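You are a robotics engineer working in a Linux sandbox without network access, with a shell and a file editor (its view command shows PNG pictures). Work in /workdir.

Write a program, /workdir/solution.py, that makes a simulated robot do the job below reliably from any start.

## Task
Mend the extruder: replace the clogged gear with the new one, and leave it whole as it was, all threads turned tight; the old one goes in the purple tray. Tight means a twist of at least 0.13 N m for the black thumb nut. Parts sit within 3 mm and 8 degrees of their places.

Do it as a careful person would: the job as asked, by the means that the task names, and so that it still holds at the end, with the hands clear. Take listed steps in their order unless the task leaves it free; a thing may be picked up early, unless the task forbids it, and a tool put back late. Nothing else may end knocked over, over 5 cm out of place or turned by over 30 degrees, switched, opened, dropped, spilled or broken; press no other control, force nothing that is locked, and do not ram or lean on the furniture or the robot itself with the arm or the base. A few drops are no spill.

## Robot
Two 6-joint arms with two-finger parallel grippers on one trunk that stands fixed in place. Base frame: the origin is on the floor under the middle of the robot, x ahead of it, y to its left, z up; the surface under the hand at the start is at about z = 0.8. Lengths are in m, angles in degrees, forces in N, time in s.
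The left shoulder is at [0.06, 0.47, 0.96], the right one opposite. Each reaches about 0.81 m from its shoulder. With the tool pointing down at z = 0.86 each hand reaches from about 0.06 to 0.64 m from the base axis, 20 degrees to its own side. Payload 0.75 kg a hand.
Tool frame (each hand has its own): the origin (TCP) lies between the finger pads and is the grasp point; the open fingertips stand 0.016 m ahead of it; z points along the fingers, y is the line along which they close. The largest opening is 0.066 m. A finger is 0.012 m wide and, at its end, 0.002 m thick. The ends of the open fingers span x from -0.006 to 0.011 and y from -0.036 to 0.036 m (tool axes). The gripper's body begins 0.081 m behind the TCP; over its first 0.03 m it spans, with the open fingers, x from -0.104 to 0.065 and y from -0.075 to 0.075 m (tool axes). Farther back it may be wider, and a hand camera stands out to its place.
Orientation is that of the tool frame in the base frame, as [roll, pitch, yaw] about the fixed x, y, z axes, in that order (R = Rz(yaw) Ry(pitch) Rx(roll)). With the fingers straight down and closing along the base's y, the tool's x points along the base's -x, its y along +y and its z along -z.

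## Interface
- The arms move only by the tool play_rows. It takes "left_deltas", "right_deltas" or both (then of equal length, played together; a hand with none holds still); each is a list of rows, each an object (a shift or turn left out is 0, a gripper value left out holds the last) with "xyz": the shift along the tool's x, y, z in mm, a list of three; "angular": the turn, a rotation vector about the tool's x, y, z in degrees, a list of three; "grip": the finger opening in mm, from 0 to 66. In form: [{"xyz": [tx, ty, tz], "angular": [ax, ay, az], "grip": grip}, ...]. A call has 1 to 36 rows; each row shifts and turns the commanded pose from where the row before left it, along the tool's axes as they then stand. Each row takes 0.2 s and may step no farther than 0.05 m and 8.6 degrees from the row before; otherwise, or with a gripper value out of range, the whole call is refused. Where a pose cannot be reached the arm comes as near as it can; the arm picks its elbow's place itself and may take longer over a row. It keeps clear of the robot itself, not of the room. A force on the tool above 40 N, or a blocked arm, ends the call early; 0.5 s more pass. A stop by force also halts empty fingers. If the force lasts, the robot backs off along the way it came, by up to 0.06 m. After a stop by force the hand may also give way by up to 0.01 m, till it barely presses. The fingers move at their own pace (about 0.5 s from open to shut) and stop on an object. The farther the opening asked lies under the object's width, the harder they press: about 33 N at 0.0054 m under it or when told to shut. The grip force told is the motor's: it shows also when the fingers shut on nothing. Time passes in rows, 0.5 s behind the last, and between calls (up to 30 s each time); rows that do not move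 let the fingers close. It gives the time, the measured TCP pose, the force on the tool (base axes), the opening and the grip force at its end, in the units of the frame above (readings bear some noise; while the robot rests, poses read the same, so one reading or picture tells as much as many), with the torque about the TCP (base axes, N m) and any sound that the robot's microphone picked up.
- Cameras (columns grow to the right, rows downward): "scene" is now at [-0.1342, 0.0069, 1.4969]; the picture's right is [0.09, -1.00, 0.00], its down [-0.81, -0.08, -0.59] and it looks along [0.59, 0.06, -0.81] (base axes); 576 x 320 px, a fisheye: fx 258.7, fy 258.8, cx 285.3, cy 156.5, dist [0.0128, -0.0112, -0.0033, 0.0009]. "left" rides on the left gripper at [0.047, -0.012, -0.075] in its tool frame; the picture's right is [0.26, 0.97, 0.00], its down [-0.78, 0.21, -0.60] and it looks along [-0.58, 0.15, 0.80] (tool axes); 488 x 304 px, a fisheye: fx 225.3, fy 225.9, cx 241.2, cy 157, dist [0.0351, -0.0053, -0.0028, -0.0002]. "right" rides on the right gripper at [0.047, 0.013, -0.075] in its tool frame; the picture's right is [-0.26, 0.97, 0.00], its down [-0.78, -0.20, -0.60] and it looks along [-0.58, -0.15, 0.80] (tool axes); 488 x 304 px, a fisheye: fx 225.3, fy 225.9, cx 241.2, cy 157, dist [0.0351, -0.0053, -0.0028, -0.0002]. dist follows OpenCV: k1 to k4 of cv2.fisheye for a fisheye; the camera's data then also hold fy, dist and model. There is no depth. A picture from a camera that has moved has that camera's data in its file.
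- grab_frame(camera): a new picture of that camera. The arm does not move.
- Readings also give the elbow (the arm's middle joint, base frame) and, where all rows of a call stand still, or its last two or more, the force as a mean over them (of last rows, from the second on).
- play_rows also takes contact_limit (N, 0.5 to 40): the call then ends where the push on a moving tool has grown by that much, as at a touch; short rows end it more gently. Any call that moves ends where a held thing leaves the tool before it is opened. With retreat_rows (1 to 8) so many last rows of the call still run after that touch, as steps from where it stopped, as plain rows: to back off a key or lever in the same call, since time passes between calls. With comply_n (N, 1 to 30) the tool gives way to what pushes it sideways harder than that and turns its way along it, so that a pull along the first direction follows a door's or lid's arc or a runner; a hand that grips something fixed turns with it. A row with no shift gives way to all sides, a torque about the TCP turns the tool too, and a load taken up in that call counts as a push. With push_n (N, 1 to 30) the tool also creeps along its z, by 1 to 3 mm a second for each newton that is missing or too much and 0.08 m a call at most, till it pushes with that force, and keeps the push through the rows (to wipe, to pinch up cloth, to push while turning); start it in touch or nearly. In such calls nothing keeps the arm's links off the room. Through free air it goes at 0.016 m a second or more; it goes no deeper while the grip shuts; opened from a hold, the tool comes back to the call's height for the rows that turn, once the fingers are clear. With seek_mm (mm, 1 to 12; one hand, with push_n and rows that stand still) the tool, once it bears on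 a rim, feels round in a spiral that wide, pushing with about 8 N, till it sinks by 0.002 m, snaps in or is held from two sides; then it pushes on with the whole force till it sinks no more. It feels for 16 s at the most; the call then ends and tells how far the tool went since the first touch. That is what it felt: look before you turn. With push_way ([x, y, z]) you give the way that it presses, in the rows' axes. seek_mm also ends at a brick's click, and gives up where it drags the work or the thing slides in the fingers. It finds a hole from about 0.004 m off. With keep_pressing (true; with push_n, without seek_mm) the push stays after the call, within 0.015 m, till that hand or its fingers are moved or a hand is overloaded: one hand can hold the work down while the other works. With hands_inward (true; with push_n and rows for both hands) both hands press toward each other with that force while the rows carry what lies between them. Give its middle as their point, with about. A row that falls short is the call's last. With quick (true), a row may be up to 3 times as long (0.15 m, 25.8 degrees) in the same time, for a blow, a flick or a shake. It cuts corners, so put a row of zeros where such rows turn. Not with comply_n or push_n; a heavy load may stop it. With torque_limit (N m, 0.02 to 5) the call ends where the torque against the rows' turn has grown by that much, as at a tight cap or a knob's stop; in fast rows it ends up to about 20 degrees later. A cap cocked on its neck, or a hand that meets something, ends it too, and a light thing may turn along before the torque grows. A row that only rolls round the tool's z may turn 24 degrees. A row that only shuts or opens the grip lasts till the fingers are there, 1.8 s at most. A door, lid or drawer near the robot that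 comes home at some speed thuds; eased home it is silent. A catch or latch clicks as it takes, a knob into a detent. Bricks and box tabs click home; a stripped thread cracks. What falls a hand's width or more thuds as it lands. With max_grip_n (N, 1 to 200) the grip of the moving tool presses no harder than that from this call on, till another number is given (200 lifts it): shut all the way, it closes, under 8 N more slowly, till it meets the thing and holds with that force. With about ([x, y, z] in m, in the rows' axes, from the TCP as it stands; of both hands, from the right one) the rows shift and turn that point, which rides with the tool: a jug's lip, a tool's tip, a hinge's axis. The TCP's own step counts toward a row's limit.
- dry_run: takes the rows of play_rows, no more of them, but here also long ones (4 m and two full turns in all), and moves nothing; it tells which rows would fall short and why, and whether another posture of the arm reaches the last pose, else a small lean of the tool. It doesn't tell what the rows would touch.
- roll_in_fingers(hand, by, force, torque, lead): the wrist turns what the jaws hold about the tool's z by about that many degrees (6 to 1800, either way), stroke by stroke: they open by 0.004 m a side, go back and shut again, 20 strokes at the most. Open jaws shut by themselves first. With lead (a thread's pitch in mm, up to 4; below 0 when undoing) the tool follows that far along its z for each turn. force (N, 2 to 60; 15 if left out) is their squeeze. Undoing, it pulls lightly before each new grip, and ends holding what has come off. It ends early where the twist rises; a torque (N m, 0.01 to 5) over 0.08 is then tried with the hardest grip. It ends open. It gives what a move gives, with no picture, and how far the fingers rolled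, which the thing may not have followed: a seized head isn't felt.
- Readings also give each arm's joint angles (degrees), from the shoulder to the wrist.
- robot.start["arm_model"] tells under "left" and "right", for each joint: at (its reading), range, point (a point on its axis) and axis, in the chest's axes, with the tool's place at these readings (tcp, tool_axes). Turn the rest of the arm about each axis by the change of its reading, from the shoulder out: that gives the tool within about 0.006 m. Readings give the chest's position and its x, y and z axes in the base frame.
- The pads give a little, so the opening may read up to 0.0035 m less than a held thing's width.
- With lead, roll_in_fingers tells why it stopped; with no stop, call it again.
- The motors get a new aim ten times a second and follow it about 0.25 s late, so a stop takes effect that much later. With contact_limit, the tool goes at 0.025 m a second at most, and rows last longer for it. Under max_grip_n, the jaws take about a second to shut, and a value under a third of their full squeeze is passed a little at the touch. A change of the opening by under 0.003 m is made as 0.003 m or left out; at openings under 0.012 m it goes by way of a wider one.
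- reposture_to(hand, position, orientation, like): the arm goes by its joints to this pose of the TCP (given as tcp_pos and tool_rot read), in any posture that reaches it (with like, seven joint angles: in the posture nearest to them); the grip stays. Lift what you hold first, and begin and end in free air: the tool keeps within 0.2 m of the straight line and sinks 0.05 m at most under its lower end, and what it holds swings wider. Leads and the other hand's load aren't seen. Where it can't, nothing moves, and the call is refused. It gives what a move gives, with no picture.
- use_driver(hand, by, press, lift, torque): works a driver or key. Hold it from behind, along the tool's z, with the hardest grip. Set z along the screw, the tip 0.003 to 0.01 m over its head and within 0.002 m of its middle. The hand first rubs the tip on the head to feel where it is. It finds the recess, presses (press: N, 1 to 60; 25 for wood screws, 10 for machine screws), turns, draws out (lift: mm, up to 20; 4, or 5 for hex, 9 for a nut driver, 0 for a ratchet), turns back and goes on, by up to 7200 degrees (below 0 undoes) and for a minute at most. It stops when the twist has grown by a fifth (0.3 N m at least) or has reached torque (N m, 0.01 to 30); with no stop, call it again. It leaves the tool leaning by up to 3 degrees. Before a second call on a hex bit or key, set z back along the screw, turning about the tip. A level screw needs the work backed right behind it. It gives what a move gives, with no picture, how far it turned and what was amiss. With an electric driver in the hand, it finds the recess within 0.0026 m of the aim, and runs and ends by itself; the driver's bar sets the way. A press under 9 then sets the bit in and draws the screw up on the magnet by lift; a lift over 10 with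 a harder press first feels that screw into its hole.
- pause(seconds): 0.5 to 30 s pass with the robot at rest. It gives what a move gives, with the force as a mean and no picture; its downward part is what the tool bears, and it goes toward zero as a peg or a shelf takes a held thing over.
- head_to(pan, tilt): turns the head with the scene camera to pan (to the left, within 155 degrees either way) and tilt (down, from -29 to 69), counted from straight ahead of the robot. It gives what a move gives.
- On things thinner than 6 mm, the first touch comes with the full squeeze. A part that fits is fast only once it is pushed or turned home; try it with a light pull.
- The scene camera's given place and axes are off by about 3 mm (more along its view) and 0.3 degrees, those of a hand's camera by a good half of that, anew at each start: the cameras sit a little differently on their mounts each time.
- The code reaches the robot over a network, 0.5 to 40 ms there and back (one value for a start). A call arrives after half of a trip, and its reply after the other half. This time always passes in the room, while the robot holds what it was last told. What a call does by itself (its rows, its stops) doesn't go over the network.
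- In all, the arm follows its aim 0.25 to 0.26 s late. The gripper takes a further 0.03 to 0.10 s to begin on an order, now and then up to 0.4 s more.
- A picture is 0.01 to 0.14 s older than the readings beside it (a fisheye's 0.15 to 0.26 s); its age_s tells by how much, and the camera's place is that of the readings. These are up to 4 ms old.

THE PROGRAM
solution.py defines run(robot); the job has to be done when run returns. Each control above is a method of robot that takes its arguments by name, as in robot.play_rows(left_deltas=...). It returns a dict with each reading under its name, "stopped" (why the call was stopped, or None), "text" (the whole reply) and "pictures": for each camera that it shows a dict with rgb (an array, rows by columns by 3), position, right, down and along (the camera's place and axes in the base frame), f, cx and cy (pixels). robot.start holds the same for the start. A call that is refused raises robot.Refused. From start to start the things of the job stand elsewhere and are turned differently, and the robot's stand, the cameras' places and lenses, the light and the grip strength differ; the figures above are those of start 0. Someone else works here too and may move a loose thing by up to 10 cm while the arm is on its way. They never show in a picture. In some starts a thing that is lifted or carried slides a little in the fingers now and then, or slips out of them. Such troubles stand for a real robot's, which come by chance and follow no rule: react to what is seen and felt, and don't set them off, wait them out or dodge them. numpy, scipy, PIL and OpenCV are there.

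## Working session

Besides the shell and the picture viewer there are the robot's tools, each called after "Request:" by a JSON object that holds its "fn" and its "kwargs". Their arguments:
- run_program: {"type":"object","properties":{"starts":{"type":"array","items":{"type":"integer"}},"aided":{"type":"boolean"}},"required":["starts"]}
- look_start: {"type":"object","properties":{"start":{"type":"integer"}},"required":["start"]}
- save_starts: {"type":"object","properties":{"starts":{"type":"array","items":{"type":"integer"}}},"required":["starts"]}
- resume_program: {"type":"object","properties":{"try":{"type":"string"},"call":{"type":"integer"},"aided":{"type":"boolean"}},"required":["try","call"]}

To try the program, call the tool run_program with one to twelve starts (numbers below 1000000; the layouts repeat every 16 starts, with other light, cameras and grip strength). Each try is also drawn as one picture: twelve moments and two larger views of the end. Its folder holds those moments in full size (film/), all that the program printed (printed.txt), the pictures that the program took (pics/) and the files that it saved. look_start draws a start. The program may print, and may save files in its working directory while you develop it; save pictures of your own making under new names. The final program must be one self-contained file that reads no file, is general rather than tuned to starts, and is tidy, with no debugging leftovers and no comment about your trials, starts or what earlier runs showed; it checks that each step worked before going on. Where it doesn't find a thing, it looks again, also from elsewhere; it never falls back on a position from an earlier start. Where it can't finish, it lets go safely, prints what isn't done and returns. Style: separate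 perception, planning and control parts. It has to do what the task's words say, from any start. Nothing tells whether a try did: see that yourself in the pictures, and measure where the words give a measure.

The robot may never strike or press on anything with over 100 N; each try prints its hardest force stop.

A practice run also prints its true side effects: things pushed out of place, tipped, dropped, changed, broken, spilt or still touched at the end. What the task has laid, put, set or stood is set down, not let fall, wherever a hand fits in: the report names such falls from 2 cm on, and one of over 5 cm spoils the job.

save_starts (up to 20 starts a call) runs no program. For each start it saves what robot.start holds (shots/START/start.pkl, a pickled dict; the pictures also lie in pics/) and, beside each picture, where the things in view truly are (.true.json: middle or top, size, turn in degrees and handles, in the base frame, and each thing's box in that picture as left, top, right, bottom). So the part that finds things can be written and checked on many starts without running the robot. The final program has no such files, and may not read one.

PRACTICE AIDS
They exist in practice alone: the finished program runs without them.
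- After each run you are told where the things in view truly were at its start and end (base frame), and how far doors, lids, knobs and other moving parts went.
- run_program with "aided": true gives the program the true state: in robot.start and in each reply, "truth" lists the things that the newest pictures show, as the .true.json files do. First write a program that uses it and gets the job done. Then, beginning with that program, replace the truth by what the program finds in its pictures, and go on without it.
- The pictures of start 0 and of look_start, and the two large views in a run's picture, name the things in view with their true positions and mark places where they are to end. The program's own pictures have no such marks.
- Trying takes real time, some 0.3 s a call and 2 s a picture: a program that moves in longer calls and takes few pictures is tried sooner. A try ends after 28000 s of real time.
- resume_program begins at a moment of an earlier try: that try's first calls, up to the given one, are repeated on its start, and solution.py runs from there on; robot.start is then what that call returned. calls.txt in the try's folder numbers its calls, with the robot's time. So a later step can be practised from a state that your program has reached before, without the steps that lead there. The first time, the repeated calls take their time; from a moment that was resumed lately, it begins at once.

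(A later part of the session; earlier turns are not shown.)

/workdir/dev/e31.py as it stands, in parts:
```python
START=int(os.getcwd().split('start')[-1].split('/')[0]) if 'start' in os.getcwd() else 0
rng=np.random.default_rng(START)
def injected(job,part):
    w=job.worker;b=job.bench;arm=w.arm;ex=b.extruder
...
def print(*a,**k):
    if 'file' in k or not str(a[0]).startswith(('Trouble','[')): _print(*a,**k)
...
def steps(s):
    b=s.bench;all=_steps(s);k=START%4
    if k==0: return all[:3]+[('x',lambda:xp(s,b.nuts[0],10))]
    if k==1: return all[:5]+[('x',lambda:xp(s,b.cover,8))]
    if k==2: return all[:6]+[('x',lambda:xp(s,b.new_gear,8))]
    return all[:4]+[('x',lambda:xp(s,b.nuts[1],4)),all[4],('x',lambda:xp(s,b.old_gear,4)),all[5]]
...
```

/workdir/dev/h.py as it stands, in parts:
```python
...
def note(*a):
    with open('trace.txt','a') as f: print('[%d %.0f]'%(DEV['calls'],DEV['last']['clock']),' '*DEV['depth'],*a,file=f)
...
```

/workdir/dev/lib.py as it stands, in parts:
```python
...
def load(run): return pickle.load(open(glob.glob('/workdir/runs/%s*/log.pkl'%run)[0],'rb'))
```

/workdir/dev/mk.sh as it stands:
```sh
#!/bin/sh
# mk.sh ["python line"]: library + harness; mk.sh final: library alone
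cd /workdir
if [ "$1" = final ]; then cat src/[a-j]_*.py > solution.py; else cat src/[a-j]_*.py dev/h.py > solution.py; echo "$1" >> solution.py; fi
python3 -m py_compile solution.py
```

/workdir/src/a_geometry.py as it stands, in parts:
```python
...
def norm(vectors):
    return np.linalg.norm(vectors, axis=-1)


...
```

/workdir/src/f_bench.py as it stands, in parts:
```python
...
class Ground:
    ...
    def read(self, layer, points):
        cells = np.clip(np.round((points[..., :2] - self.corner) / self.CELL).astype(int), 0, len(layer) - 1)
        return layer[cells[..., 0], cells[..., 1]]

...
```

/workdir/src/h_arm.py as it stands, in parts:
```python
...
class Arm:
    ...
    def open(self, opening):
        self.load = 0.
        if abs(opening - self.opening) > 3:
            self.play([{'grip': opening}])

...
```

```bash
cd /workdir && cat src/j_job.py dev/h.py; ls runs | tail -5; ls runs/034* | head
```

```text
# ---------------------------------------------------------------- control: the job

class Job:
    """The steps of the repair. Each goes on from the state that it finds, so it can be tried again."""

    def __init__(self, robot):
        self.robot, self.bench = robot, Bench()
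        self.worker, self.helper = (Hand(Arm(robot, side), self.bench) for side in ('left', 'right'))
        self.home = None

    def steps(self):
        bench = self.bench
        return [('find the things', self.survey),
                ('bring the extruder within reach', self.bring_near),
                *[('take the %s off' % part.name, self.remove, part) for part in (*bench.nuts, bench.cover)],
                ('put the old gear in the tray', self.discard),
                *[('fit the %s' % part.name, self.refit, part) for part in (bench.new_gear, bench.cover)],
                *[('screw the %s on' % nut.name, self.screw_on, nut) for nut in bench.nuts],
                ('tighten the nuts', self.tighten),
                ('put the extruder back', self.put_back)]

    def survey(self):
        bench = self.bench
        self.helper.park()
        self.worker.park()
        for pan in (3, 25, -20):
            self.robot.head_to(pan=pan, tilt=52)
            self.robot.pause(seconds=.5)
            if bench.survey(Picture(self.robot.grab_frame(camera='scene')['pictures']['scene'])):
                break
        else:
            raise Trouble('the extruder or the tray is not in view')
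        for each in (self.worker, self.helper):
            each.arm.calibrate_camera()
        told = bench.extruder.pose
        self.worker.find(bench.extruder)
        self.worker.calibrate(told, 4)
        self.home = bench.extruder.pose
        if bench.new_gear.pose is None:
            self.worker.find(bench.new_gear)

    def bring_near(self):
        bench, worker = self.bench, self.worker
        if distance(worker.shoulder, bench.extruder.pose) > EASY_REACH + 5:
            worker.drag(nearer_nut(worker.shoulder, bench), working_place(worker.shoulder, bench))
        bench.extruder.station = bench.extruder.pose[:2, 3]

    def take(self, part, wish=0.):
        """Gets a part into the worker's hand, from wherever it is."""
        worker = self.worker
        if worker.part is part:
            return
        if part.level is None:
            worker.pick_up(part, wish)
        elif part in self.bench.nuts:
            worker.unscrew(part)
        else:
            worker.take_off(part)

    def remove(self, part):
        if not self.bench.is_aside(part):
            self.take(part)
            self.worker.put_aside(self.bench.extruder.pose[:2, 3])

    def discard(self):
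        self.take(self.bench.old_gear)
        self.worker.put_in_tray()

    def take_upright(self, part, wish):
        """Takes a part; if it is not upright, or so far off that the hand must lean, it is first stood down nearer by."""
        worker = self.worker
        for _ in range(4):
            self.take(part, wish)
            if not part.is_upright():
                worker.stand_up(part)
            elif angle_between(worker.grasp[:3, 2], (0, 0, -1)) > 8:
                worker.put_aside(worker.arm.pose[:2, 3])
            else:
                return
        raise Trouble('the %s does not stand upright' % part.name)

    def refit(self, part):
        if part.level != part.seat:
            side = side_on_pin(self.worker.shoulder, self.bench, part)
            self.take_upright(part, roll_for(self.worker.shoulder, self.bench.extruder.pose @ hand(side)))
            self.worker.put_on(part)

    def screw_on(self, nut):
        if nut.level is None:
            self.take_upright(nut, STROKE / 2)
            self.worker.start_nut(nut)
        self.worker.screw_down(nut)

    def tighten(self):
        bench, worker, helper = self.bench, self.worker, self.helper
        nut = nearer_nut(worker.shoulder, bench)
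        way, yaw = holding_place(worker.shoulder, helper.shoulder, bench, nut)
        worker.drag(nut, way)
        worker.drag(nut, angle=clockwise(yaw - yaw_of(bench.extruder.pose)))
        worker.park()
        helper.calibrate(bench.extruder.pose, 2)
        helper.hold_lever()
        for nut in bench.nuts:
            worker.tighten(nut)
        worker.rise()
        helper.leave_lever()
        helper.park()

    def put_back(self):
        bench, worker = self.bench, self.worker
        nut = nearer_nut(worker.shoulder, bench)
        for _ in range(3):
            worker.drag(nut, angle=wrap(yaw_of(self.home) - yaw_of(bench.extruder.pose)))
            worker.drag(nut, apply(self.home, (*nut.pin, 0))[:2] - bench.place_of(nut)[:2, 3])
            if abs(wrap(yaw_of(self.home) - yaw_of(bench.extruder.pose))) < 15:
                return
        raise Trouble('the extruder does not stay as it was turned')

    def recover(self, trouble):
        """Gets the hands into a safe state and finds out where things are."""
        worker = self.worker
        part = worker.part
        if part and worker.arm.has_lost_load():
            part.pose = part.rested(worker.arm.pose @ worker.grasp)
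            worker.part, trouble = None, Missing(part)
        if not worker.part:
            worker.arm.load = 0.
            worker.let_go(max(worker.arm.opening, 35))
        worker.rise()
        if self.helper.way_in:
            self.helper.leave_lever()
            self.helper.park()
        if isinstance(trouble, Blocked) and self.bench.ground:
            self.bench.ground.shunned.append(trouble.spot)
        if isinstance(trouble, Missing):
            worker.find(trouble.thing)

    def attempt(self, step, *arguments):
        trouble = None
        for _ in range(6):
            try:
                if trouble:
                    self.recover(trouble)
                return step(*arguments)
            except (Trouble, self.robot.Refused) as new:
                print('Trouble: %s' % new)
                trouble = new
        raise Trouble(trouble)

    def withdraw(self):
        """Sets down what is still carried and takes both hands away."""
        for each in (self.worker, self.helper):
            try:
                if each.part and not each.arm.has_lost_load():
                    each.put_aside(each.arm.pose[:2, 3])
                if each.way_in:
                    each.leave_lever()
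                each.arm.open(max(each.arm.opening, 35))
                each.park()
            except (Trouble, self.robot.Refused) as trouble:
                print('Trouble: %s' % trouble)

    def run(self):
        steps = self.steps()
        try:
            while steps:
                self.attempt(*steps[0][1:])
                steps.pop(0)
        except Trouble:
            print('Not done: %s.' % ', '.join(step[0] for step in steps))
        self.withdraw()


def run(robot):
    Job(robot).run()


# ---- dev harness
import pickle,os,time,sys,traceback
np.set_printoptions(suppress=True,linewidth=200,precision=1)
LOG=[];DEV=dict(calls=0,truth={},now={},last=None,depth=0);RESUME=None;STOP_AFTER=None
class Spy:
    def __init__(s,r):
        s._r=r;s.start=r.start;s.Refused=r.Refused;s._see(r.start)
        if 'arm_model' not in s.start or len(s.start.get('pictures') or {})<3:
            base=pickle.load(open('/workdir/shots/0/start.pkl','rb'));s.start=dict(s.start);s.start['pictures']=dict(s.start.get('pictures') or {})
            s.start.setdefault('arm_model',base['arm_model'])
            for h in ('left','right'):
                T=lambda q:frame(Rotation.from_euler('xyz',q[h+'_tool_rot'],degrees=True).as_matrix(),1000*np.array(q[h+'_tcp_pos']))
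                c=T(s.start)@inverse(T(base))@camera_pose(base['pictures'][h])
                s.start['pictures'].setdefault(h,dict(position=c[:3,3]/1000,right=c[:3,0],down=c[:3,1],along=c[:3,2]))
    def _see(s,a):
        k={}
        for t in a.get('truth') or []:
            if 'centre' in t: k.setdefault(t['name'],[]).append(t)
        DEV['truth'].update(k)
        if k: DEV['now']=k
        if 'clock' in a: DEV['last']=a
    def __getattr__(s,n):
        f=getattr(s._r,n)
        def g(**kw):
            a=f(**kw);DEV['calls']+=1;s._see(a)
            if n=='grab_frame' and kw['camera']=='scene': pickle.dump((a['pictures']['scene'],a.get('truth')),open('scene%d.pkl'%DEV['calls'],'wb'))
            ex=[l for l in a.get('text','').split('\n') if 'sound' in l.lower() or 'heard' in l.lower()]
            if a.get('stopped') or ex: note('!!',a.get('stopped'),ex,a['text'][:300].replace('\n','|'))
            return a
        return g
def brief(*names):
    out=[]
    for n,ts in DEV['now'].items():
        if any(k in n for k in names or ('gear','nut','extruder')):
            for t in ts: out.append('%s%s y%d t%d'%(n.split()[0][:3]+n.split()[-1][:3],tuple(int(round(v*1000)) for v in np.array(t['centre'])-[0,0,.8]),t['yaw'],t['tilt']))
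    return ' '.join(out).replace(', ',',')
def note(*a):
    with open('trace.txt','a') as f: print('[%d %.0f]'%(DEV['calls'],DEV['last']['clock']),' '*DEV['depth'],*a,file=f)
def short(v):
    if hasattr(v,'name'): return v.name
    if isinstance(v,np.ndarray) and v.shape==(4,4): return '<%.1f %.1f %.1f y%.1f t%.1f,%.1f>'%(*v[:3,3],yaw_of(v),*(57.3*v[:2,2]))
    if isinstance(v,(float,np.floating)): return '%.2f'%v
    if isinstance(v,(tuple,list)): return '('+' '.join(short(x) for x in v[:3])+')'
    if isinstance(v,(Picture,Outline)) or callable(v): return ''
    return str(v)
def traced(cls,name,before=False,extra=None):
    f=getattr(cls,name)
    def g(s,*a,**k):
        if before: note('>',name,*map(short,a));DEV['depth']+=1
        try: r=f(s,*a,**k)
        finally: DEV['depth']-=before
        if not before or r is not None or extra: note('<' if before else '',name,*([] if before else map(short,a)),'' if r is None else '= '+short(r),extra(s,*a) if extra else '')
        return r
    setattr(cls,name,g)
_picture=Arm.picture
def _pic(s):
    p=_picture(s);p.n=len(LOG);p.tool=s.pose
    LOG.append(dict(tag=sys._getframe(2).f_code.co_name,side=s.side,rgb=p.rgb.astype(np.uint8),f=p.focus,c=p.centre,lens=p.lens,pose=p.pose,tool=p.tool,readings=s.readings,mount=s.mount,opening=s.opening,truth=DEV['now'],call=DEV['calls'],fits=[],poses=[]))
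    note('#%d'%p.n,LOG[-1]['tag'],short(p.tool@hand(0)),'j6 %.0f op %.1f'%(s.angles[5],s.opening),'F',np.array(DEV['last'][s.side+'_contact_force']),brief());return p
Arm.picture=_pic
_track=track
def track(picture,solids,pose,doubt,others=(),guesses=None,radius=30):
    T,sh=_track(picture,solids,pose,doubt,others,guesses,radius)
    if hasattr(picture,'n') and sys._getframe(1).f_code.co_name!='fitted':
        o=Outline(picture,solids,T,others);LOG[picture.n]['fits'].append(o.pixels);LOG[picture.n]['poses'].append((len(solids),pose,T,sh))
        note('   fit[%d] %.2f n%d'%(len(solids),sh,len(o)),short(T),'moved',(T-pose)[:3,3],'in tool',(inverse(picture.tool)@T)[:3,3],'tilt',(inverse(picture.tool)@T)[:2,2]*57.3)
    return T,sh
for n in 'calibrate find examine close_in pick_up draw_off take_off set_down put_at stand_up put_in_tray offer put_on start_nut unscrew screw_down drag hold_lever leave_lever tighten'.split(): traced(Hand,n,True)
traced(Hand,'stroke',extra=lambda s,nut,*a:'level %.2f'%nut.level)
traced(Bench,'places_for');traced(Bench,'tell_ends',extra=lambda s,p,n:n.rests.index(n.rest));traced(Bench,'examine',extra=lambda s,p,q,*a:'rest %d askew %d level %s %s'%(q.rests.index(q.rest.plain),q.is_askew(),q.level,short(s.place_of(q)) if s.place_of(q) is not None else ''));traced(Arm,'shuts_on',extra=lambda s,*a:'%.1f'%s.opening);traced(Arm,'calibrate_camera',extra=lambda s:s.mount[:3,3]);traced(Arm,'calibrate_joints',extra=lambda s,*a:s.offsets);traced(Bench,'is_seated')
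traced(Arm,'land',extra=lambda s,p,*a:'miss %s trim %s'%((s.pose-p)[:3,3],s.trim));traced(Arm,'touch_down',extra=lambda s,p,*a:'at %s'%((s.pose-p)[:3,3]))
traced(Arm,'wring',extra=lambda s:'j6 %.1f op %.1f'%(s.angles[5],s.opening))
_attitude=attitude
def attitude(pictures,solids,guesses,known):
    i,T,sh=_attitude(pictures,solids,guesses,known);note('   attitude %d %.2f'%(i,sh),short(T),'from',guesses[0][:3,3])
    for p in pictures: LOG[p.n]['fits'].append(Outline(p,solids,T,known).pixels)
    return i,T,sh
_examine=Bench.examine
def _ex(s,pictures,part,spot):
    LOG[pictures[0].n]['exam']=dict(part=part.name,spot=spot,state={t.name:(t.pose,t.level,t.rests.index(t.rest.plain) if hasattr(t,'rests') else 0) for t in (s.extruder,s.tray,*s.extruder.parts)},ground=vars(s.ground) if 'g' not in DEV else None);DEV['g']=1
    return _examine(s,pictures,part,spot)
Bench.examine=_ex
def objects(job):
    b=job.bench;o=dict(job=job,bench=b,ex=b.extruder,tray=b.tray,left=job.worker.arm,right=job.helper.arm,w=job.worker,h=job.helper)
    o.update({p.name:p for p in b.extruder.parts})
    if b.ground: o['ground']=b.ground
    return o
KEEP='rest calibrated home pose level aim trim mount offsets load grasp gripped way_in station corner edge clutter bulk shunned'.split()
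def keep(job,index):
    d={n:{k:(o.rests.index(v.plain) if hasattr(o,'rests') else 0) if k=='rest' else v for k,v in vars(o).items() if k in KEEP and not(k=='pose' and isinstance(o,Arm))} for n,o in objects(job).items()}
    pickle.dump(dict(call=DEV['calls'],index=index,state=d),open('ck%d.pkl'%index,'wb'))
def restore(job,path):
    d=pickle.load(open('/workdir/runs/'+path,'rb'));DEV['calls']=d['call'];job.bench.ground=Ground.__new__(Ground)
    for n,o in objects(job).items():
        vars(o).update(d['state'][n])
        if 'rest' in d['state'][n]: o.rest=getattr(o,'rests',[Rest()])[0 if o.rest=='upright' else o.rest]
    g=job.bench.ground
    if not hasattr(g,'bulk'): g.bulk=g.edge*0+np.maximum(600-g.corner[0]-5*np.arange(len(g.edge)),0)[:,None]+500*(np.arange(len(g.edge))*5+g.corner[1]<300);g.shunned=[]
    return d['index']
_attempt=Job.attempt
def _att(s,step,*a):
    note('=== STEP',DEV['index'],step.__name__,*map(short,a));_attempt(s,step,*a);DEV['index']+=1;keep(s,DEV['index']);note('=== done; next ck%d at call %d'%(DEV['index'],DEV['calls']))
Job.attempt=_att
_recover=Job.recover
def _rec(s,t): note('!!! RECOVER',t);print('[%d] step %d'%(DEV['calls'],DEV['index']));_recover(s,t)
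Job.recover=_rec
def run(robot):
    try:
        job=Job(Spy(robot));DEV['index']=first=restore(job,RESUME) if RESUME else 0
        steps=job.steps()[first:STOP_AFTER];job.steps=lambda:list(steps);job.run();print('t=%.0f pics %d'%(DEV['last']['clock'],len(LOG)))
    finally: pickle.dump(LOG,open('log.pkl','wb'))
033_start44
033_start45
033_start46
033_start47
034_start40
calls.txt
film
film.png
log.pkl
pics
printed.txt
solution.py
trace.txt
```

```bash
cd /workdir && grep -rh 'File "' runs/*/printed.txt | head -5; grep -l getcwd dev/*.py; tail -5 solution.py; cat dev/tr.sh dev/around.sh dev/show.py dev/lib.py
```

```text
  File "<frozen runpy>", line 203, in _run_module_as_main
  File "<frozen runpy>", line 88, in _run_code
  File "solution.py", line 617, in run
  File "solution.py", line 626, in run
dev/e10.py
dev/e31.py
    if k==0: return all[:3]+[('x',lambda:xp(s,b.nuts[0],10))]
    if k==1: return all[:5]+[('x',lambda:xp(s,b.cover,8))]
    if k==2: return all[:6]+[('x',lambda:xp(s,b.new_gear,8))]
    return all[:4]+[('x',lambda:xp(s,b.nuts[1],4)),all[4],('x',lambda:xp(s,b.old_gear,4)),all[5]]
Job.steps=steps
#!/bin/sh
# tr.sh RUN [from-regex] [lines]: short trace
f=/workdir/runs/$1/trace.txt
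awk -v p="${2:-STEP}" '$0~p{on=1} on' $f | grep -v "fit\[" | sed -E 's/ (ext|new|bla|clo)(mot|gea|nut|cov)\(.*//' | cut -c1-${4:-150} | head -${3:-60}
#!/bin/sh
# around.sh RUN before after [nth]: trace round the nth recovery
f=/workdir/runs/$1/trace.txt
n=$(grep -n RECOVER $f | sed -n "${4:-1}p" | cut -d: -f1)
sed -n "$((n-$2)),$((n+$3))p" $f | sed -E 's/ extcov\([^)]*\) y-?[0-9]+ t0//; s/in tool.*//; s/; the commanded.*//; s/ +/ /g' | cut -c1-${5:-230}
import sys
exec(open('/workdir/dev/lib.py').read())
L=load(sys.argv[1]);idx=eval('np.arange(len(L))[%s]'%sys.argv[2])
x0,y0,x1,y1,sc,n=eval(sys.argv[3]) if len(sys.argv)>3 else (140,10,340,190,1.9,4)
save([overlay(logged(L[i]),L[i]['fits'][-3:] if len(sys.argv)<5 else [],(x0,y0,x1,y1),sc,'%d %s'%(i,L[i]['tag'])) for i in idx],n)
import sys,pickle,glob,time
sys.path.insert(0,'/workdir/dev')
for f in sorted(glob.glob('/workdir/src/[a-j]_*.py')): exec(open(f).read())
from plot import grid as tile,plot
np.set_printoptions(suppress=True,precision=2,linewidth=180)
def tool(r,h): return frame(Rotation.from_euler('xyz',r[h+'_tool_rot'],degrees=True).as_matrix(),1000*np.array(r[h+'_tcp_pos']))
def mm(T): T=T.copy();T[:3,3]*=1000;return T
def overlay(pic,items,crop=(150,0,330,170),sc=2.8,tag='',gamma=.7):
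    x0,y0,x1,y1=crop
    M=np.array([[sc,0,-sc*x0],[0,sc,-sc*y0]],float)
    im=cv2.warpAffine((255*(pic.rgb[:,:,::-1]/255)**gamma).astype(np.uint8),M,(int((x1-x0)*sc),int((y1-y0)*sc)),flags=cv2.INTER_CUBIC)
    for px,c in zip(items,[(0,255,0),(255,100,0),(0,255,255),(255,0,255)]):
        for p in px@M[:,:2].T+M[:,2]: cv2.circle(im,tuple(np.round(p*16).astype(int)),14,c,-1,cv2.LINE_AA,4)
    cv2.putText(im,tag,(3,14),0,.5,(0,255,255));return im
def save(ims,n): cv2.imwrite('/workdir/dev/a.png',tile(ims,n))
def logged(l):
    p=Picture(dict(rgb=l["rgb"],f=l['f'][0],fy=l['f'][1],cx=l['c'][0],cy=l['c'][1],dist=l['lens']),l['pose'],[(finger_solids(l['opening']),l['tool'])]);p.tool=l["tool"];p.readings=l.get("readings");return p
def load(run): return pickle.load(open(glob.glob('/workdir/runs/%s*/log.pkl'%run)[0],'rb'))
```

```bash
cd /workdir && python3 - <<'E'
s=open('dev/e31.py').read()
s=s.replace("""START=int(os.getcwd().split('start')[-1].split('/')[0]) if 'start' in os.getcwd() else 0
rng=np.random.default_rng(START)
""","""LAY=np.array([(427,122),(372,73),(405,89),(304,87),(406,41),(437,-25),(352,240),(358,116),(298,53),(426,90),(424,248),(366,274),(362,56),(430,107),(268,72),(433,67)])
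rng=np.random.default_rng()
def layout():
    t=[v for n,v in DEV['truth'].items() if 'motor' in n]
    return int(norm(LAY-1000*np.array(t[0][0]['centre'][:2])).argmin()) if t else int(rng.integers(16))
""").replace("k=START%4","k=layout()%4;note('SUBJECT',k,os.getcwd())")
open('dev/e31.py','w').write(s)
E
sh dev/mk.sh "$(cat dev/e31.py)"; python3 -c "
import pickle
s=pickle.load(open('shots/0/start.pkl','rb'));print(s.keys())
import json;print(open('shots/0/pics/000_scene.true.json').read()[:1500])"
```

```text
dict_keys(['stopped', 'text', 'clock', 'left_tcp_pos', 'left_tool_rot', 'left_contact_force', 'left_ft_torque', 'left_width', 'left_finger_force', 'left_joint angles', 'left_elbow', 'right_tcp_pos', 'right_tool_rot', 'right_contact_force', 'right_ft_torque', 'right_width', 'right_finger_force', 'right_joint angles', 'right_elbow', 'chest position', 'chest axes', 'head pan, tilt', 'pictures', 'arm_model'])
{"time_s": 0.0, "things": [{"name": "extruder motor", "centre": [0.426, 0.13, 0.839], "size": [0.042, 0.074, 0.078], "yaw": -174.0, "tilt": 0, "foot_top_z": [0.8, 0.878], "box": [253, 133, 276, 147]}, {"name": "new gear", "centre": [0.485, 0.076, 0.81], "size": [0.015, 0.015, 0.02], "yaw": 22.0, "tilt": 0, "foot_top_z": [0.8, 0.82]}, {"name": "extruder cover", "centre": [0.427, 0.122, 0.869], "size": [0.042, 0.042, 0.008], "yaw": -174.0, "tilt": 0, "foot_top_z": [0.865, 0.873], "box": [261, 124, 274, 134]}, {"name": "black thumb nut", "centre": [0.441, 0.139, 0.88], "size": [0.02, 0.02, 0.013], "yaw": -174.0, "tilt": 0, "foot_top_z": [0.873, 0.886]}, {"name": "black thumb nut", "centre": [0.413, 0.105, 0.88], "size": [0.02, 0.02, 0.013], "yaw": -174.0, "tilt": 0, "foot_top_z": [0.873, 0.886]}, {"name": "worn tray", "top": [0.463, -0.047, 0.804], "size": [0.104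, 0.074], "yaw": -92.0}, {"name": "purple tray", "centre": [0.463, -0.047, 0.811], "size": [0.11, 0.08, 0.022], "yaw": -92.0, "tilt": 0, "foot_top_z": [0.8, 0.822], "box": [300, 124, 333, 147]}, {"name": "sanding block", "centre": [0.64, 0.0, 0.815], "size": [0.11, 0.062, 0.03], "yaw": -75.0, "tilt": 0, "foot_top_z": [0.8, 0.83], "box": [290, 94, 320, 110]}, {"name": "grey printed cover", "centre": [0.625, 0.16, 0.815], "size": [0.15, 0.08, 0.03], "yaw": -90.0, "tilt": 0, "foot_top_z": [0.8, 0.83], "box": [247, 91, 284, 111]}]}
```

```bash
cd /workdir && sed -i "s/if 'motor' in n\]/if 'extruder cover' in n]/" dev/e31.py && sh dev/mk.sh "$(cat dev/e31.py)"
```

```text
(no output)
```

Request:
{"fn": "run_program", "kwargs": {"starts": [48,49,50,51,52,53,54,55], "aided": true}}

```text
start 48: the program ran to its end; ended at 4089 s after 2895 calls; force stops 4, the hardest at 48 N; side effects: worn tray is still touched; picture: runs/035_start48/film.png
truly, at the start (base frame, m): extruder motor middle [0.426, 0.131, 0.839], turned -174.0 degrees; new gear middle [0.485, 0.076, 0.81], turned 22.0 degrees; extruder cover middle [0.427, 0.122, 0.869], turned -174.0 degrees; black thumb nut middle [0.441, 0.139, 0.88], turned -174.0 degrees; black thumb nut middle [0.413, 0.105, 0.88], turned -174.0 degrees; worn tray top [0.463, -0.047, 0.804], turned -92.0 degrees; purple tray middle [0.463, -0.047, 0.811], turned -92.0 degrees; sanding block middle [0.64, 0.0, 0.815], turned -75.0 degrees; grey printed cover middle [0.625, 0.16, 0.815], turned -90.0 degrees
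truly, at the end (base frame, m): extruder motor middle [0.452, -0.133, 0.839], turned -94.0 degrees; extruder cover middle [0.461, -0.133, 0.869], turned -93.0 degrees; black thumb nut middle [0.446, -0.117, 0.88], turned -90.0 degrees; clogged gear middle [0.46, -0.133, 0.854], turned -103.0 degrees; worn tray top [0.503, -0.055, 0.804], turned -66.0 degrees; purple tray middle [0.503, -0.055, 0.811], turned -66.0 degrees; sanding block middle [0.64, 0.0, 0.815], turned -75.0 degrees; kitchen scale middle [0.75, -0.18, 0.809], turned -90.0 degrees; grey printed cover middle [0.625, 0.16, 0.815], turned -90.0 degrees; steel parts dish middle [0.82, 0.02, 0.821], turned -90.0 degrees; blue pla filament spool middle [0.705, -0.44, 0.831], turned -70.0 degrees; brass insert of the orange mount middle [0.79, 0.13, 0.824], slid to 0.0 (shut 0.0, open 0.01); orange printed mount middle [0.79, 0.13, 0.81], turned -90.0 degrees; green misprint middle [0.68, 0.245, 0.817], turned -90.0 degrees
truly, parts that move: brass insert of the blue mount slides from 0 (shut) to 10 (open) mm: 0 at the start, 0 to 0 on the way, 0 at the end; brass insert of the orange mount slides from 0 (shut) to 10 (open) mm: 0 at the start, 0 to 0 on the way, 0 at the end; scrap mill drawer slides from 0 (shut) to 85 (open) mm: 0 at the start, 0 to 0 on the way, 0 at the end; scrap mill crank turns from 0 (shut) to 360 (open) degrees: 0 at the start, 0 to 0 on the way, 0 at the end; kitchen scale tare button slides from 0 (shut) to 2 (open) mm: -0 at the start, -0 to -0 on the way, -0 at the end
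Not done: x.
t=4089 pics 716

start 49: the program ran to its end; ended at 973 s after 720 calls; force stops 0; side effects: none; picture: runs/035_start49/film.png
truly, at the start (base frame, m): extruder motor middle [0.365, 0.079, 0.839], turned -131.0 degrees; new gear middle [0.417, -0.056, 0.81], turned -73.0 degrees; extruder cover middle [0.372, 0.073, 0.869], turned -131.0 degrees; black thumb nut middle [0.37, 0.095, 0.88], turned -131.0 degrees; black thumb nut middle [0.373, 0.051, 0.88], turned -131.0 degrees; worn tray top [0.311, -0.054, 0.804], turned 77.0 degrees; purple tray middle [0.311, -0.054, 0.811], turned 77.0 degrees; sanding block middle [0.54, -0.05, 0.815], turned -75.0 degrees; grey printed cover middle [0.525, 0.11, 0.815], turned -90.0 degrees; kitchen scale tare button middle [0.564, -0.285, 0.819], slid to -0.0 (shut 0.0, open 0.002); purple misprint middle [0.56, 0.25, 0.818], turned -90.0 degrees; green misprint middle [0.58, 0.195, 0.817], turned -90.0 degrees; kitchen scale middle [0.65, -0.23, 0.809], turned -90.0 degrees; hex key middle [0.62, 0.09, 0.802], turned -85.0 degrees
truly, at the end (base frame, m): extruder motor middle [0.366, 0.079, 0.839], turned -123.0 degrees; new gear middle [0.417, -0.056, 0.81], turned -73.0 degrees; extruder cover middle [0.358, 0.311, 0.821], turned 109.0 degrees; black thumb nut middle [0.27, 0.13, 0.806], turned 9.0 degrees; black thumb nut middle [0.368, 0.191, 0.806], turned 24.0 degrees; clogged gear middle [0.373, 0.074, 0.854], turned -124.0 degrees; worn tray top [0.311, -0.054, 0.804], turned 77.0 degrees; kitchen scale tare button middle [0.564, -0.285, 0.819], slid to -0.0 (shut 0.0, open 0.002); blue pla filament spool middle [0.605, -0.49, 0.831], turned -70.0 degrees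; purple misprint middle [0.56, 0.25, 0.818], turned -90.0 degrees; scrap mill crank middle [0.68, 0.413, 0.935], turned to 0.0 degrees (shut 0.0, open 360.0); green misprint middle [0.58, 0.195, 0.817], turned -90.0 degrees; purple tray middle [0.311, -0.054, 0.811], turned 77.0 degrees; scrap mill drawer middle [0.669, 0.44, 0.841], slid to 0.0 (shut 0.0, open 0.085)
truly, parts that move: kitchen scale tare button slides from 0 (shut) to 2 (open) mm: -0 at the start, -0 to -0 on the way, -0 at the end; scrap mill crank turns from 0 (shut) to 360 (open) degrees: 0 at the start, 0 to 0 on the way, 0 at the end; scrap mill drawer slides from 0 (shut) to 85 (open) mm: 0 at the start, 0 to 0 on the way, 0 at the end; brass insert of the blue mount slides from 0 (shut) to 10 (open) mm: 0 at the start, 0 to 0 on the way, 0 at the end; brass insert of the orange mount slides from 0 (shut) to 10 (open) mm: 0 at the start, 0 to 0 on the way, 0 at the end
Not done: x.
t=973 pics 141

start 50: the program ran to its end; ended at 1775 s after 1274 calls; force stops 0; side effects: none; picture: runs/035_start50/film.png
truly, at the start (base frame, m): extruder motor middle [0.399, 0.083, 0.839], turned -40.0 degrees; new gear middle [0.463, 0.088, 0.81], turned 174.0 degrees; extruder cover middle [0.405, 0.089, 0.869], turned -40.0 degrees; black thumb nut middle [0.383, 0.087, 0.88], turned -40.0 degrees; black thumb nut middle [0.427, 0.091, 0.88], turned -40.0 degrees; worn tray top [0.439, -0.046, 0.804], turned -50.0 degrees; purple tray middle [0.439, -0.046, 0.811], turned -50.0 degrees; grey printed cover middle [0.625, 0.16, 0.815], turned -90.0 degrees; sanding block middle [0.64, 0.0, 0.815], turned -75.0 degrees; purple misprint middle [0.66, 0.3, 0.818], turned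 -90.0 degrees; green misprint middle [0.68, 0.245, 0.817], turned -90.0 degrees; hex key middle [0.72, 0.14, 0.802], turned -85.0 degrees
truly, at the end (base frame, m): extruder motor middle [0.506, 0.049, 0.839], turned -83.0 degrees; new gear middle [0.505, 0.05, 0.851], turned 11.0 degrees; extruder cover middle [0.503, 0.279, 0.804], turned 8.0 degrees; worn tray top [0.439, -0.048, 0.804], turned -50.0 degrees
truly, parts that move: brass insert of the blue mount slides from 0 (shut) to 10 (open) mm: 0 at the start, 0 to 0 on the way, 0 at the end; kitchen scale tare button slides from 0 (shut) to 2 (open) mm: -0 at the start, -0 to -0 on the way, -0 at the end; brass insert of the orange mount slides from 0 (shut) to 10 (open) mm: 0 at the start, 0 to 0 on the way, 0 at the end; scrap mill drawer slides from 0 (shut) to 85 (open) mm: 0 at the start, 0 to 0 on the way, 0 at the end; scrap mill crank turns from 0 (shut) to 360 (open) degrees: 0 at the start, 0 to 0 on the way, 0 at the end
Not done: x.
t=1775 pics 336

start 51: the program ran to its end; ended at 719 s after 509 calls; force stops 0; side effects: sanding block was pushed out of place; picture: runs/035_start51/film.png
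truly, at the start (base frame, m): extruder motor middle [0.296, 0.091, 0.839], turned -114.0 degrees; new gear middle [0.351, -0.025, 0.81], turned 134.0 degrees; extruder cover middle [0.304, 0.087, 0.869], turned -114.0 degrees; black thumb nut middle [0.296, 0.108, 0.88], turned -114.0 degrees; black thumb nut middle [0.312, 0.067, 0.88], turned -114.0 degrees; worn tray top [0.37, -0.15, 0.804], turned -87.0 degrees; purple tray middle [0.37, -0.15, 0.811], turned -87.0 degrees; grey printed cover middle [0.525, 0.16, 0.815], turned -90.0 degrees; green misprint middle [0.58, 0.245, 0.817], turned -90.0 degrees; purple misprint middle [0.56, 0.3, 0.818], turned -90.0 degrees; sanding block middle [0.54, 0.0, 0.815], turned -75.0 degrees; hex key middle [0.62, 0.14, 0.802], turned -85.0 degrees; kitchen scale tare button middle [0.564, -0.235, 0.819], slid to -0.0 (shut 0.0, open 0.002); orange printed mount middle [0.69, 0.13, 0.81], turned -90.0 degrees; brass insert of the blue mount middle [0.71, 0.22, 0.824], slid to 0.0 (shut 0.0, open 0.01); kitchen scale middle [0.65, -0.18, 0.809], turned -90.0 degrees
truly, at the end (base frame, m): extruder motor middle [0.298, 0.093, 0.839], turned -97.0 degrees; new gear middle [0.351, -0.025, 0.81], turned 134.0 degrees; extruder cover middle [0.306, 0.092, 0.869], turned -98.0 degrees; black thumb nut middle [0.404, 0.155, 0.806], turned 38.0 degrees; clogged gear middle [0.306, 0.092, 0.854], turned -97.0 degrees; worn tray top [0.37, -0.15, 0.804], turned -87.0 degrees; kitchen scale middle [0.65, -0.18, 0.809], turned -90.0 degrees; kitchen scale tare button middle [0.564, -0.235, 0.819], slid to -0.0 (shut 0.0, open 0.002); sanding block middle [0.577, 0.041, 0.815], turned -46.0 degrees; steel parts dish middle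 [0.72, 0.02, 0.821], turned -90.0 degrees; vacuum box vent key middle [0.85, -0.13, 0.822], slid to -0.0 (shut 0.0, open 0.002); orange printed mount middle [0.69, 0.13, 0.81], turned -90.0 degrees; purple tray middle [0.37, -0.15, 0.811], turned -87.0 degrees; vacuum pump plunger middle [0.876, -0.198, 0.975], slid to -0.0 (shut 0.0, open 0.05); grey printed cover middle [0.525, 0.162, 0.815], turned -89.0 degrees; vacuum box middle [1.009, -0.1, 0.86], turned -90.0 degrees
truly, parts that move: kitchen scale tare button slides from 0 (shut) to 2 (open) mm: -0 at the start, -0 to -0 on the way, -0 at the end; brass insert of the blue mount slides from 0 (shut) to 10 (open) mm: 0 at the start, 0 to 0 on the way, 0 at the end; scrap mill crank turns from 0 (shut) to 360 (open) degrees: 0 at the start, 0 to 0 on the way, 0 at the end; scrap mill drawer slides from 0 (shut) to 85 (open) mm: 0 at the start, 0 to 0 on the way, 0 at the end; brass insert of the orange mount slides from 0 (shut) to 10 (open) mm: 0 at the start, 0 to 0 on the way, 0 at the end; press heater switch turns from 0 (shut) to 50 (open) degrees: -0 at the start, -0 to -0 on the way, -0 at the end; vacuum box vent key slides from 0 (shut) to 2 (open) mm: -0 at the start, -0 to -0 on the way, -0 at the end; vacuum pump plunger slides from 0 (shut) to 50 (open) mm: -0 at the start, -0 to -0 on the way, -0 at the end
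Not done: x, take the cover off, x, put the old gear in the tray.
t=719 pics 107

start 52: the program ran to its end; ended at 2762 s after 2148 calls; force stops 0; side effects: none; picture: runs/035_start52/film.png
truly, at the start (base frame, m): extruder motor middle [0.399, 0.047, 0.839], turned -133.0 degrees; new gear middle [0.372, 0.121, 0.81], turned 173.0 degrees; extruder cover middle [0.406, 0.041, 0.869], turned -133.0 degrees; black thumb nut middle [0.405, 0.063, 0.88], turned -133.0 degrees; worn tray top [0.346, -0.115, 0.804], turned -91.0 degrees; purple tray middle [0.346, -0.115, 0.811], turned -91.0 degrees; sanding block middle [0.54, -0.1, 0.815], turned -75.0 degrees; grey printed cover middle [0.525, 0.06, 0.815], turned -90.0 degrees; hex key middle [0.62, 0.04, 0.802], turned -85.0 degrees; purple misprint middle [0.56, 0.2, 0.818], turned -90.0 degrees; kitchen scale middle [0.65, -0.28, 0.809], turned -90.0 degrees; green misprint middle [0.58, 0.145, 0.817], turned -90.0 degrees; steel parts dish middle [0.72, -0.08, 0.821], turned -90.0 degrees; orange printed mount middle [0.69, 0.03, 0.81], turned -90.0 degrees
truly, at the end (base frame, m): extruder motor middle [0.358, 0.053, 0.839], turned 160.0 degrees; new gear middle [0.372, 0.121, 0.81], turned 173.0 degrees; extruder cover middle [0.355, 0.045, 0.869], turned 160.0 degrees; black thumb nut middle [0.375, 0.054, 0.88], turned 160.0 degrees; black thumb nut middle [0.302, 0.187, 0.806], turned -6.0 degrees; clogged gear middle [0.355, 0.045, 0.854], turned 160.0 degrees; worn tray top [0.346, -0.115, 0.804], turned -91.0 degrees; kitchen scale tare button middle [0.564, -0.335, 0.819], slid to -0.0 (shut 0.0, open 0.002); purple tray middle [0.346, -0.115, 0.811], turned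 -91.0 degrees; scrap mill crank middle [0.68, 0.363, 0.935], turned to 0.0 degrees (shut 0.0, open 360.0); blue pla filament spool middle [0.605, -0.54, 0.831], turned -70.0 degrees; purple misprint middle [0.56, 0.2, 0.818], turned -90.0 degrees; scrap mill drawer middle [0.669, 0.39, 0.841], slid to 0.0 (shut 0.0, open 0.085)
truly, parts that move: scrap mill crank turns from 0 (shut) to 360 (open) degrees: 0 at the start, 0 to 0 on the way, 0 at the end; scrap mill drawer slides from 0 (shut) to 85 (open) mm: 0 at the start, 0 to 0 on the way, 0 at the end; kitchen scale tare button slides from 0 (shut) to 2 (open) mm: -0 at the start, -0 to -0 on the way, -0 at the end; brass insert of the orange mount slides from 0 (shut) to 10 (open) mm: 0 at the start, 0 to 0 on the way, 0 at the end; brass insert of the blue mount slides from 0 (shut) to 10 (open) mm: 0 at the start, 0 to 0 on the way, 0 at the end; press heater switch turns from 0 (shut) to 50 (open) degrees: -0 at the start, -0 to -0 on the way, -0 at the end
Not done: x.
t=2762 pics 538

start 53: the program ran to its end; ended at 1694 s after 1230 calls; force stops 19, the hardest at 50 N; side effects: none; picture: runs/035_start53/film.png
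truly, at the start (base frame, m): extruder motor middle [0.428, -0.025, 0.839], turned -88.0 degrees; new gear middle [0.281, 0.102, 0.81], turned -8.0 degrees; extruder cover middle [0.437, -0.025, 0.869], turned -88.0 degrees; black thumb nut middle [0.421, -0.01, 0.88], turned -88.0 degrees; black thumb nut middle [0.453, -0.04, 0.88], turned -88.0 degrees; worn tray top [0.37, -0.15, 0.804], turned -87.0 degrees; purple tray middle [0.37, -0.15, 0.811], turned -87.0 degrees; kitchen scale tare button middle [0.564, -0.235, 0.819], slid to -0.0 (shut 0.0, open 0.002); grey printed cover middle [0.525, 0.16, 0.815], turned -90.0 degrees; sanding block middle [0.54, 0.0, 0.815], turned -75.0 degrees; kitchen scale middle [0.65, -0.18, 0.809], turned -90.0 degrees; green misprint middle [0.58, 0.245, 0.817], turned -90.0 degrees; purple misprint middle [0.56, 0.3, 0.818], turned -90.0 degrees; hex key middle [0.62, 0.14, 0.802], turned -85.0 degrees; blue pla filament spool middle [0.605, -0.44, 0.831], turned -70.0 degrees; orange printed mount middle [0.69, 0.13, 0.81], turned -90.0 degrees
truly, at the end (base frame, m): extruder motor middle [0.346, 0.022, 0.839], turned -100.0 degrees; new gear middle [0.281, 0.102, 0.81], turned -8.0 degrees; extruder cover middle [0.309, 0.247, 0.821], turned 138.0 degrees; black thumb nut middle [0.292, -0.069, 0.81], turned 94.0 degrees; black thumb nut middle [0.387, 0.183, 0.806], turned 63.0 degrees; clogged gear middle [0.355, 0.021, 0.854], turned -85.0 degrees; worn tray top [0.37, -0.15, 0.804], turned -87.0 degrees; purple tray middle [0.37, -0.15, 0.811], turned -87.0 degrees; blue pla filament spool middle [0.605, -0.44, 0.831], turned -70.0 degrees; purple misprint middle [0.56, 0.3, 0.818], turned -90.0 degrees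; kitchen scale tare button middle [0.564, -0.235, 0.819], slid to -0.0 (shut 0.0, open 0.002); scrap mill crank middle [0.68, 0.463, 0.935], turned to 0.0 degrees (shut 0.0, open 360.0); green misprint middle [0.58, 0.245, 0.817], turned -90.0 degrees; grey printed cover middle [0.525, 0.16, 0.815], turned -90.0 degrees; scrap mill drawer middle [0.669, 0.49, 0.841], slid to 0.0 (shut 0.0, open 0.085)
truly, parts that move: kitchen scale tare button slides from 0 (shut) to 2 (open) mm: -0 at the start, -0 to -0 on the way, -0 at the end; scrap mill crank turns from 0 (shut) to 360 (open) degrees: 0 at the start, 0 to 0 on the way, 0 at the end; scrap mill drawer slides from 0 (shut) to 85 (open) mm: 0 at the start, 0 to 0 on the way, 0 at the end; brass insert of the orange mount slides from 0 (shut) to 10 (open) mm: 0 at the start, 0 to 0 on the way, 0 at the end; brass insert of the blue mount slides from 0 (shut) to 10 (open) mm: 0 at the start, 0 to 0 on the way, 0 at the end; press heater switch turns from 0 (shut) to 50 (open) degrees: -0 at the start, -0 to -0 on the way, -0 at the end
Not done: x.
t=1694 pics 272

start 54: the program ran to its end; ended at 3829 s after 2691 calls; force stops 0; side effects: none; picture: runs/035_start54/film.png
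truly, at the start (base frame, m): extruder motor middle [0.343, 0.238, 0.839], turned -79.0 degrees; new gear middle [0.446, 0.246, 0.81], turned -143.0 degrees; extruder cover middle [0.352, 0.24, 0.869], turned -79.0 degrees; black thumb nut middle [0.333, 0.252, 0.88], turned -79.0 degrees; black thumb nut middle [0.37, 0.228, 0.88], turned -79.0 degrees; worn tray top [0.392, 0.113, 0.804], turned 120.0 degrees; purple tray middle [0.392, 0.113, 0.811], turned 120.0 degrees; sanding block middle [0.54, 0.05, 0.815], turned -75.0 degrees; grey printed cover middle [0.525, 0.21, 0.815], turned -90.0 degrees; purple misprint middle [0.56, 0.35, 0.818], turned -90.0 degrees; green misprint middle [0.58, 0.295, 0.817], turned -90.0 degrees; scrap mill crank middle [0.68, 0.513, 0.935], turned to 0.0 degrees (shut 0.0, open 360.0); kitchen scale middle [0.65, -0.13, 0.809], turned -90.0 degrees
truly, at the end (base frame, m): extruder motor middle [0.357, 0.249, 0.821], turned -68.0 degrees; extruder cover middle [0.478, 0.43, 0.804], turned -28.0 degrees; worn tray top [0.393, 0.112, 0.804], turned 120.0 degrees; purple misprint middle [0.56, 0.35, 0.818], turned -90.0 degrees; grey printed cover middle [0.525, 0.21, 0.815], turned -90.0 degrees; green misprint middle [0.58, 0.295, 0.817], turned -90.0 degrees; blue pla filament spool middle [0.605, -0.39, 0.831], turned -70.0 degrees; purple tray middle [0.393, 0.112, 0.811], turned 120.0 degrees; scrap mill crank middle [0.68, 0.513, 0.935], turned to 0.0 degrees (shut 0.0, open 360.0); kitchen scale tare button middle [0.564, -0.185, 0.819], slid to -0.0 (shut 0.0, open 0.002); orange petg filament spool middle [0.605, -0.615, 0.831], turned -120.0 degrees; scrap mill drawer middle [0.669, 0.54, 0.841], slid to 0.0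 (shut 0.0, open 0.085)
truly, parts that move: scrap mill crank turns from 0 (shut) to 360 (open) degrees: 0 at the start, 0 to 0 on the way, 0 at the end; brass insert of the blue mount slides from 0 (shut) to 10 (open) mm: 0 at the start, 0 to 0 on the way, 0 at the end; brass insert of the orange mount slides from 0 (shut) to 10 (open) mm: 0 at the start, 0 to 0 on the way, 0 at the end; scrap mill drawer slides from 0 (shut) to 85 (open) mm: 0 at the start, 0 to 0 on the way, 0 at the end; kitchen scale tare button slides from 0 (shut) to 2 (open) mm: -0 at the start, -0 to -0 on the way, -0 at the end
Not done: x.
t=3829 pics 752

start 55: the program ran to its end; ended at 1077 s after 826 calls; force stops 0; side effects: none; picture: runs/035_start55/film.png
truly, at the start (base frame, m): extruder motor middle [0.354, 0.109, 0.839], turned -31.0 degrees; new gear middle [0.233, -0.148, 0.81], turned -144.0 degrees; extruder cover middle [0.358, 0.116, 0.869], turned -31.0 degrees; black thumb nut middle [0.337, 0.111, 0.88], turned -31.0 degrees; black thumb nut middle [0.38, 0.122, 0.88], turned -31.0 degrees; worn tray top [0.343, -0.149, 0.804], turned 158.0 degrees; purple tray middle [0.343, -0.149, 0.811], turned 158.0 degrees; sanding block middle [0.54, -0.1, 0.815], turned -75.0 degrees; purple misprint middle [0.56, 0.2, 0.818], turned -90.0 degrees; grey printed cover middle [0.525, 0.06, 0.815], turned -90.0 degrees; green misprint middle [0.58, 0.145, 0.817], turned -90.0 degrees; hex key middle [0.62, 0.04, 0.802], turned -85.0 degrees; scrap mill crank middle [0.68, 0.363, 0.935], turned to 0.0 degrees (shut 0.0, open 360.0); scrap mill drawer middle [0.669, 0.39, 0.841], slid to 0.0 (shut 0.0, open 0.085); brass insert of the blue mount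 middle [0.71, 0.12, 0.824], slid to 0.0 (shut 0.0, open 0.01); orange printed mount middle [0.69, 0.03, 0.81], turned -90.0 degrees
truly, at the end (base frame, m): extruder motor middle [0.323, 0.123, 0.839], turned 112.0 degrees; new gear middle [0.233, -0.148, 0.81], turned -144.0 degrees; extruder cover middle [0.315, 0.119, 0.869], turned 112.0 degrees; black thumb nut middle [0.291, -0.104, 0.81], turned 118.0 degrees; black thumb nut middle [0.453, 0.194, 0.806], turned 125.0 degrees; clogged gear middle [0.315, 0.12, 0.854], turned 110.0 degrees; worn tray top [0.343, -0.149, 0.804], turned 158.0 degrees; kitchen scale tare button middle [0.564, -0.335, 0.819], slid to -0.0 (shut 0.0, open 0.002); purple tray middle [0.343, -0.149, 0.811], turned 158.0 degrees; scrap mill crank middle [0.68, 0.363, 0.935], turned to 0.0 degrees (shut 0.0, open 360.0); blue pla filament spool middle [0.605, -0.54, 0.831], turned -70.0 degrees; purple misprint middle [0.56, 0.2, 0.818], turned -90.0 degrees; scrap mill drawer middle [0.669, 0.39, 0.841], slid to 0.0 (shut 0.0, open 0.085)
truly, parts that move: scrap mill crank turns from 0 (shut) to 360 (open) degrees: 0 at the start, 0 to 0 on the way, 0 at the end; scrap mill drawer slides from 0 (shut) to 85 (open) mm: 0 at the start, 0 to 0 on the way, 0 at the end; brass insert of the blue mount slides from 0 (shut) to 10 (open) mm: 0 at the start, 0 to 0 on the way, 0 at the end; kitchen scale tare button slides from 0 (shut) to 2 (open) mm: -0 at the start, -0 to -0 on the way, -0 at the end; brass insert of the orange mount slides from 0 (shut) to 10 (open) mm: 0 at the start, 0 to 0 on the way, 0 at the end; press heater switch turns from 0 (shut) to 50 (open) degrees: -0 at the start, -0 to -0 on the way, -0 at the end
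Not done: x, take the cover off, x, put the old gear in the tray.
t=1077 pics 167
```

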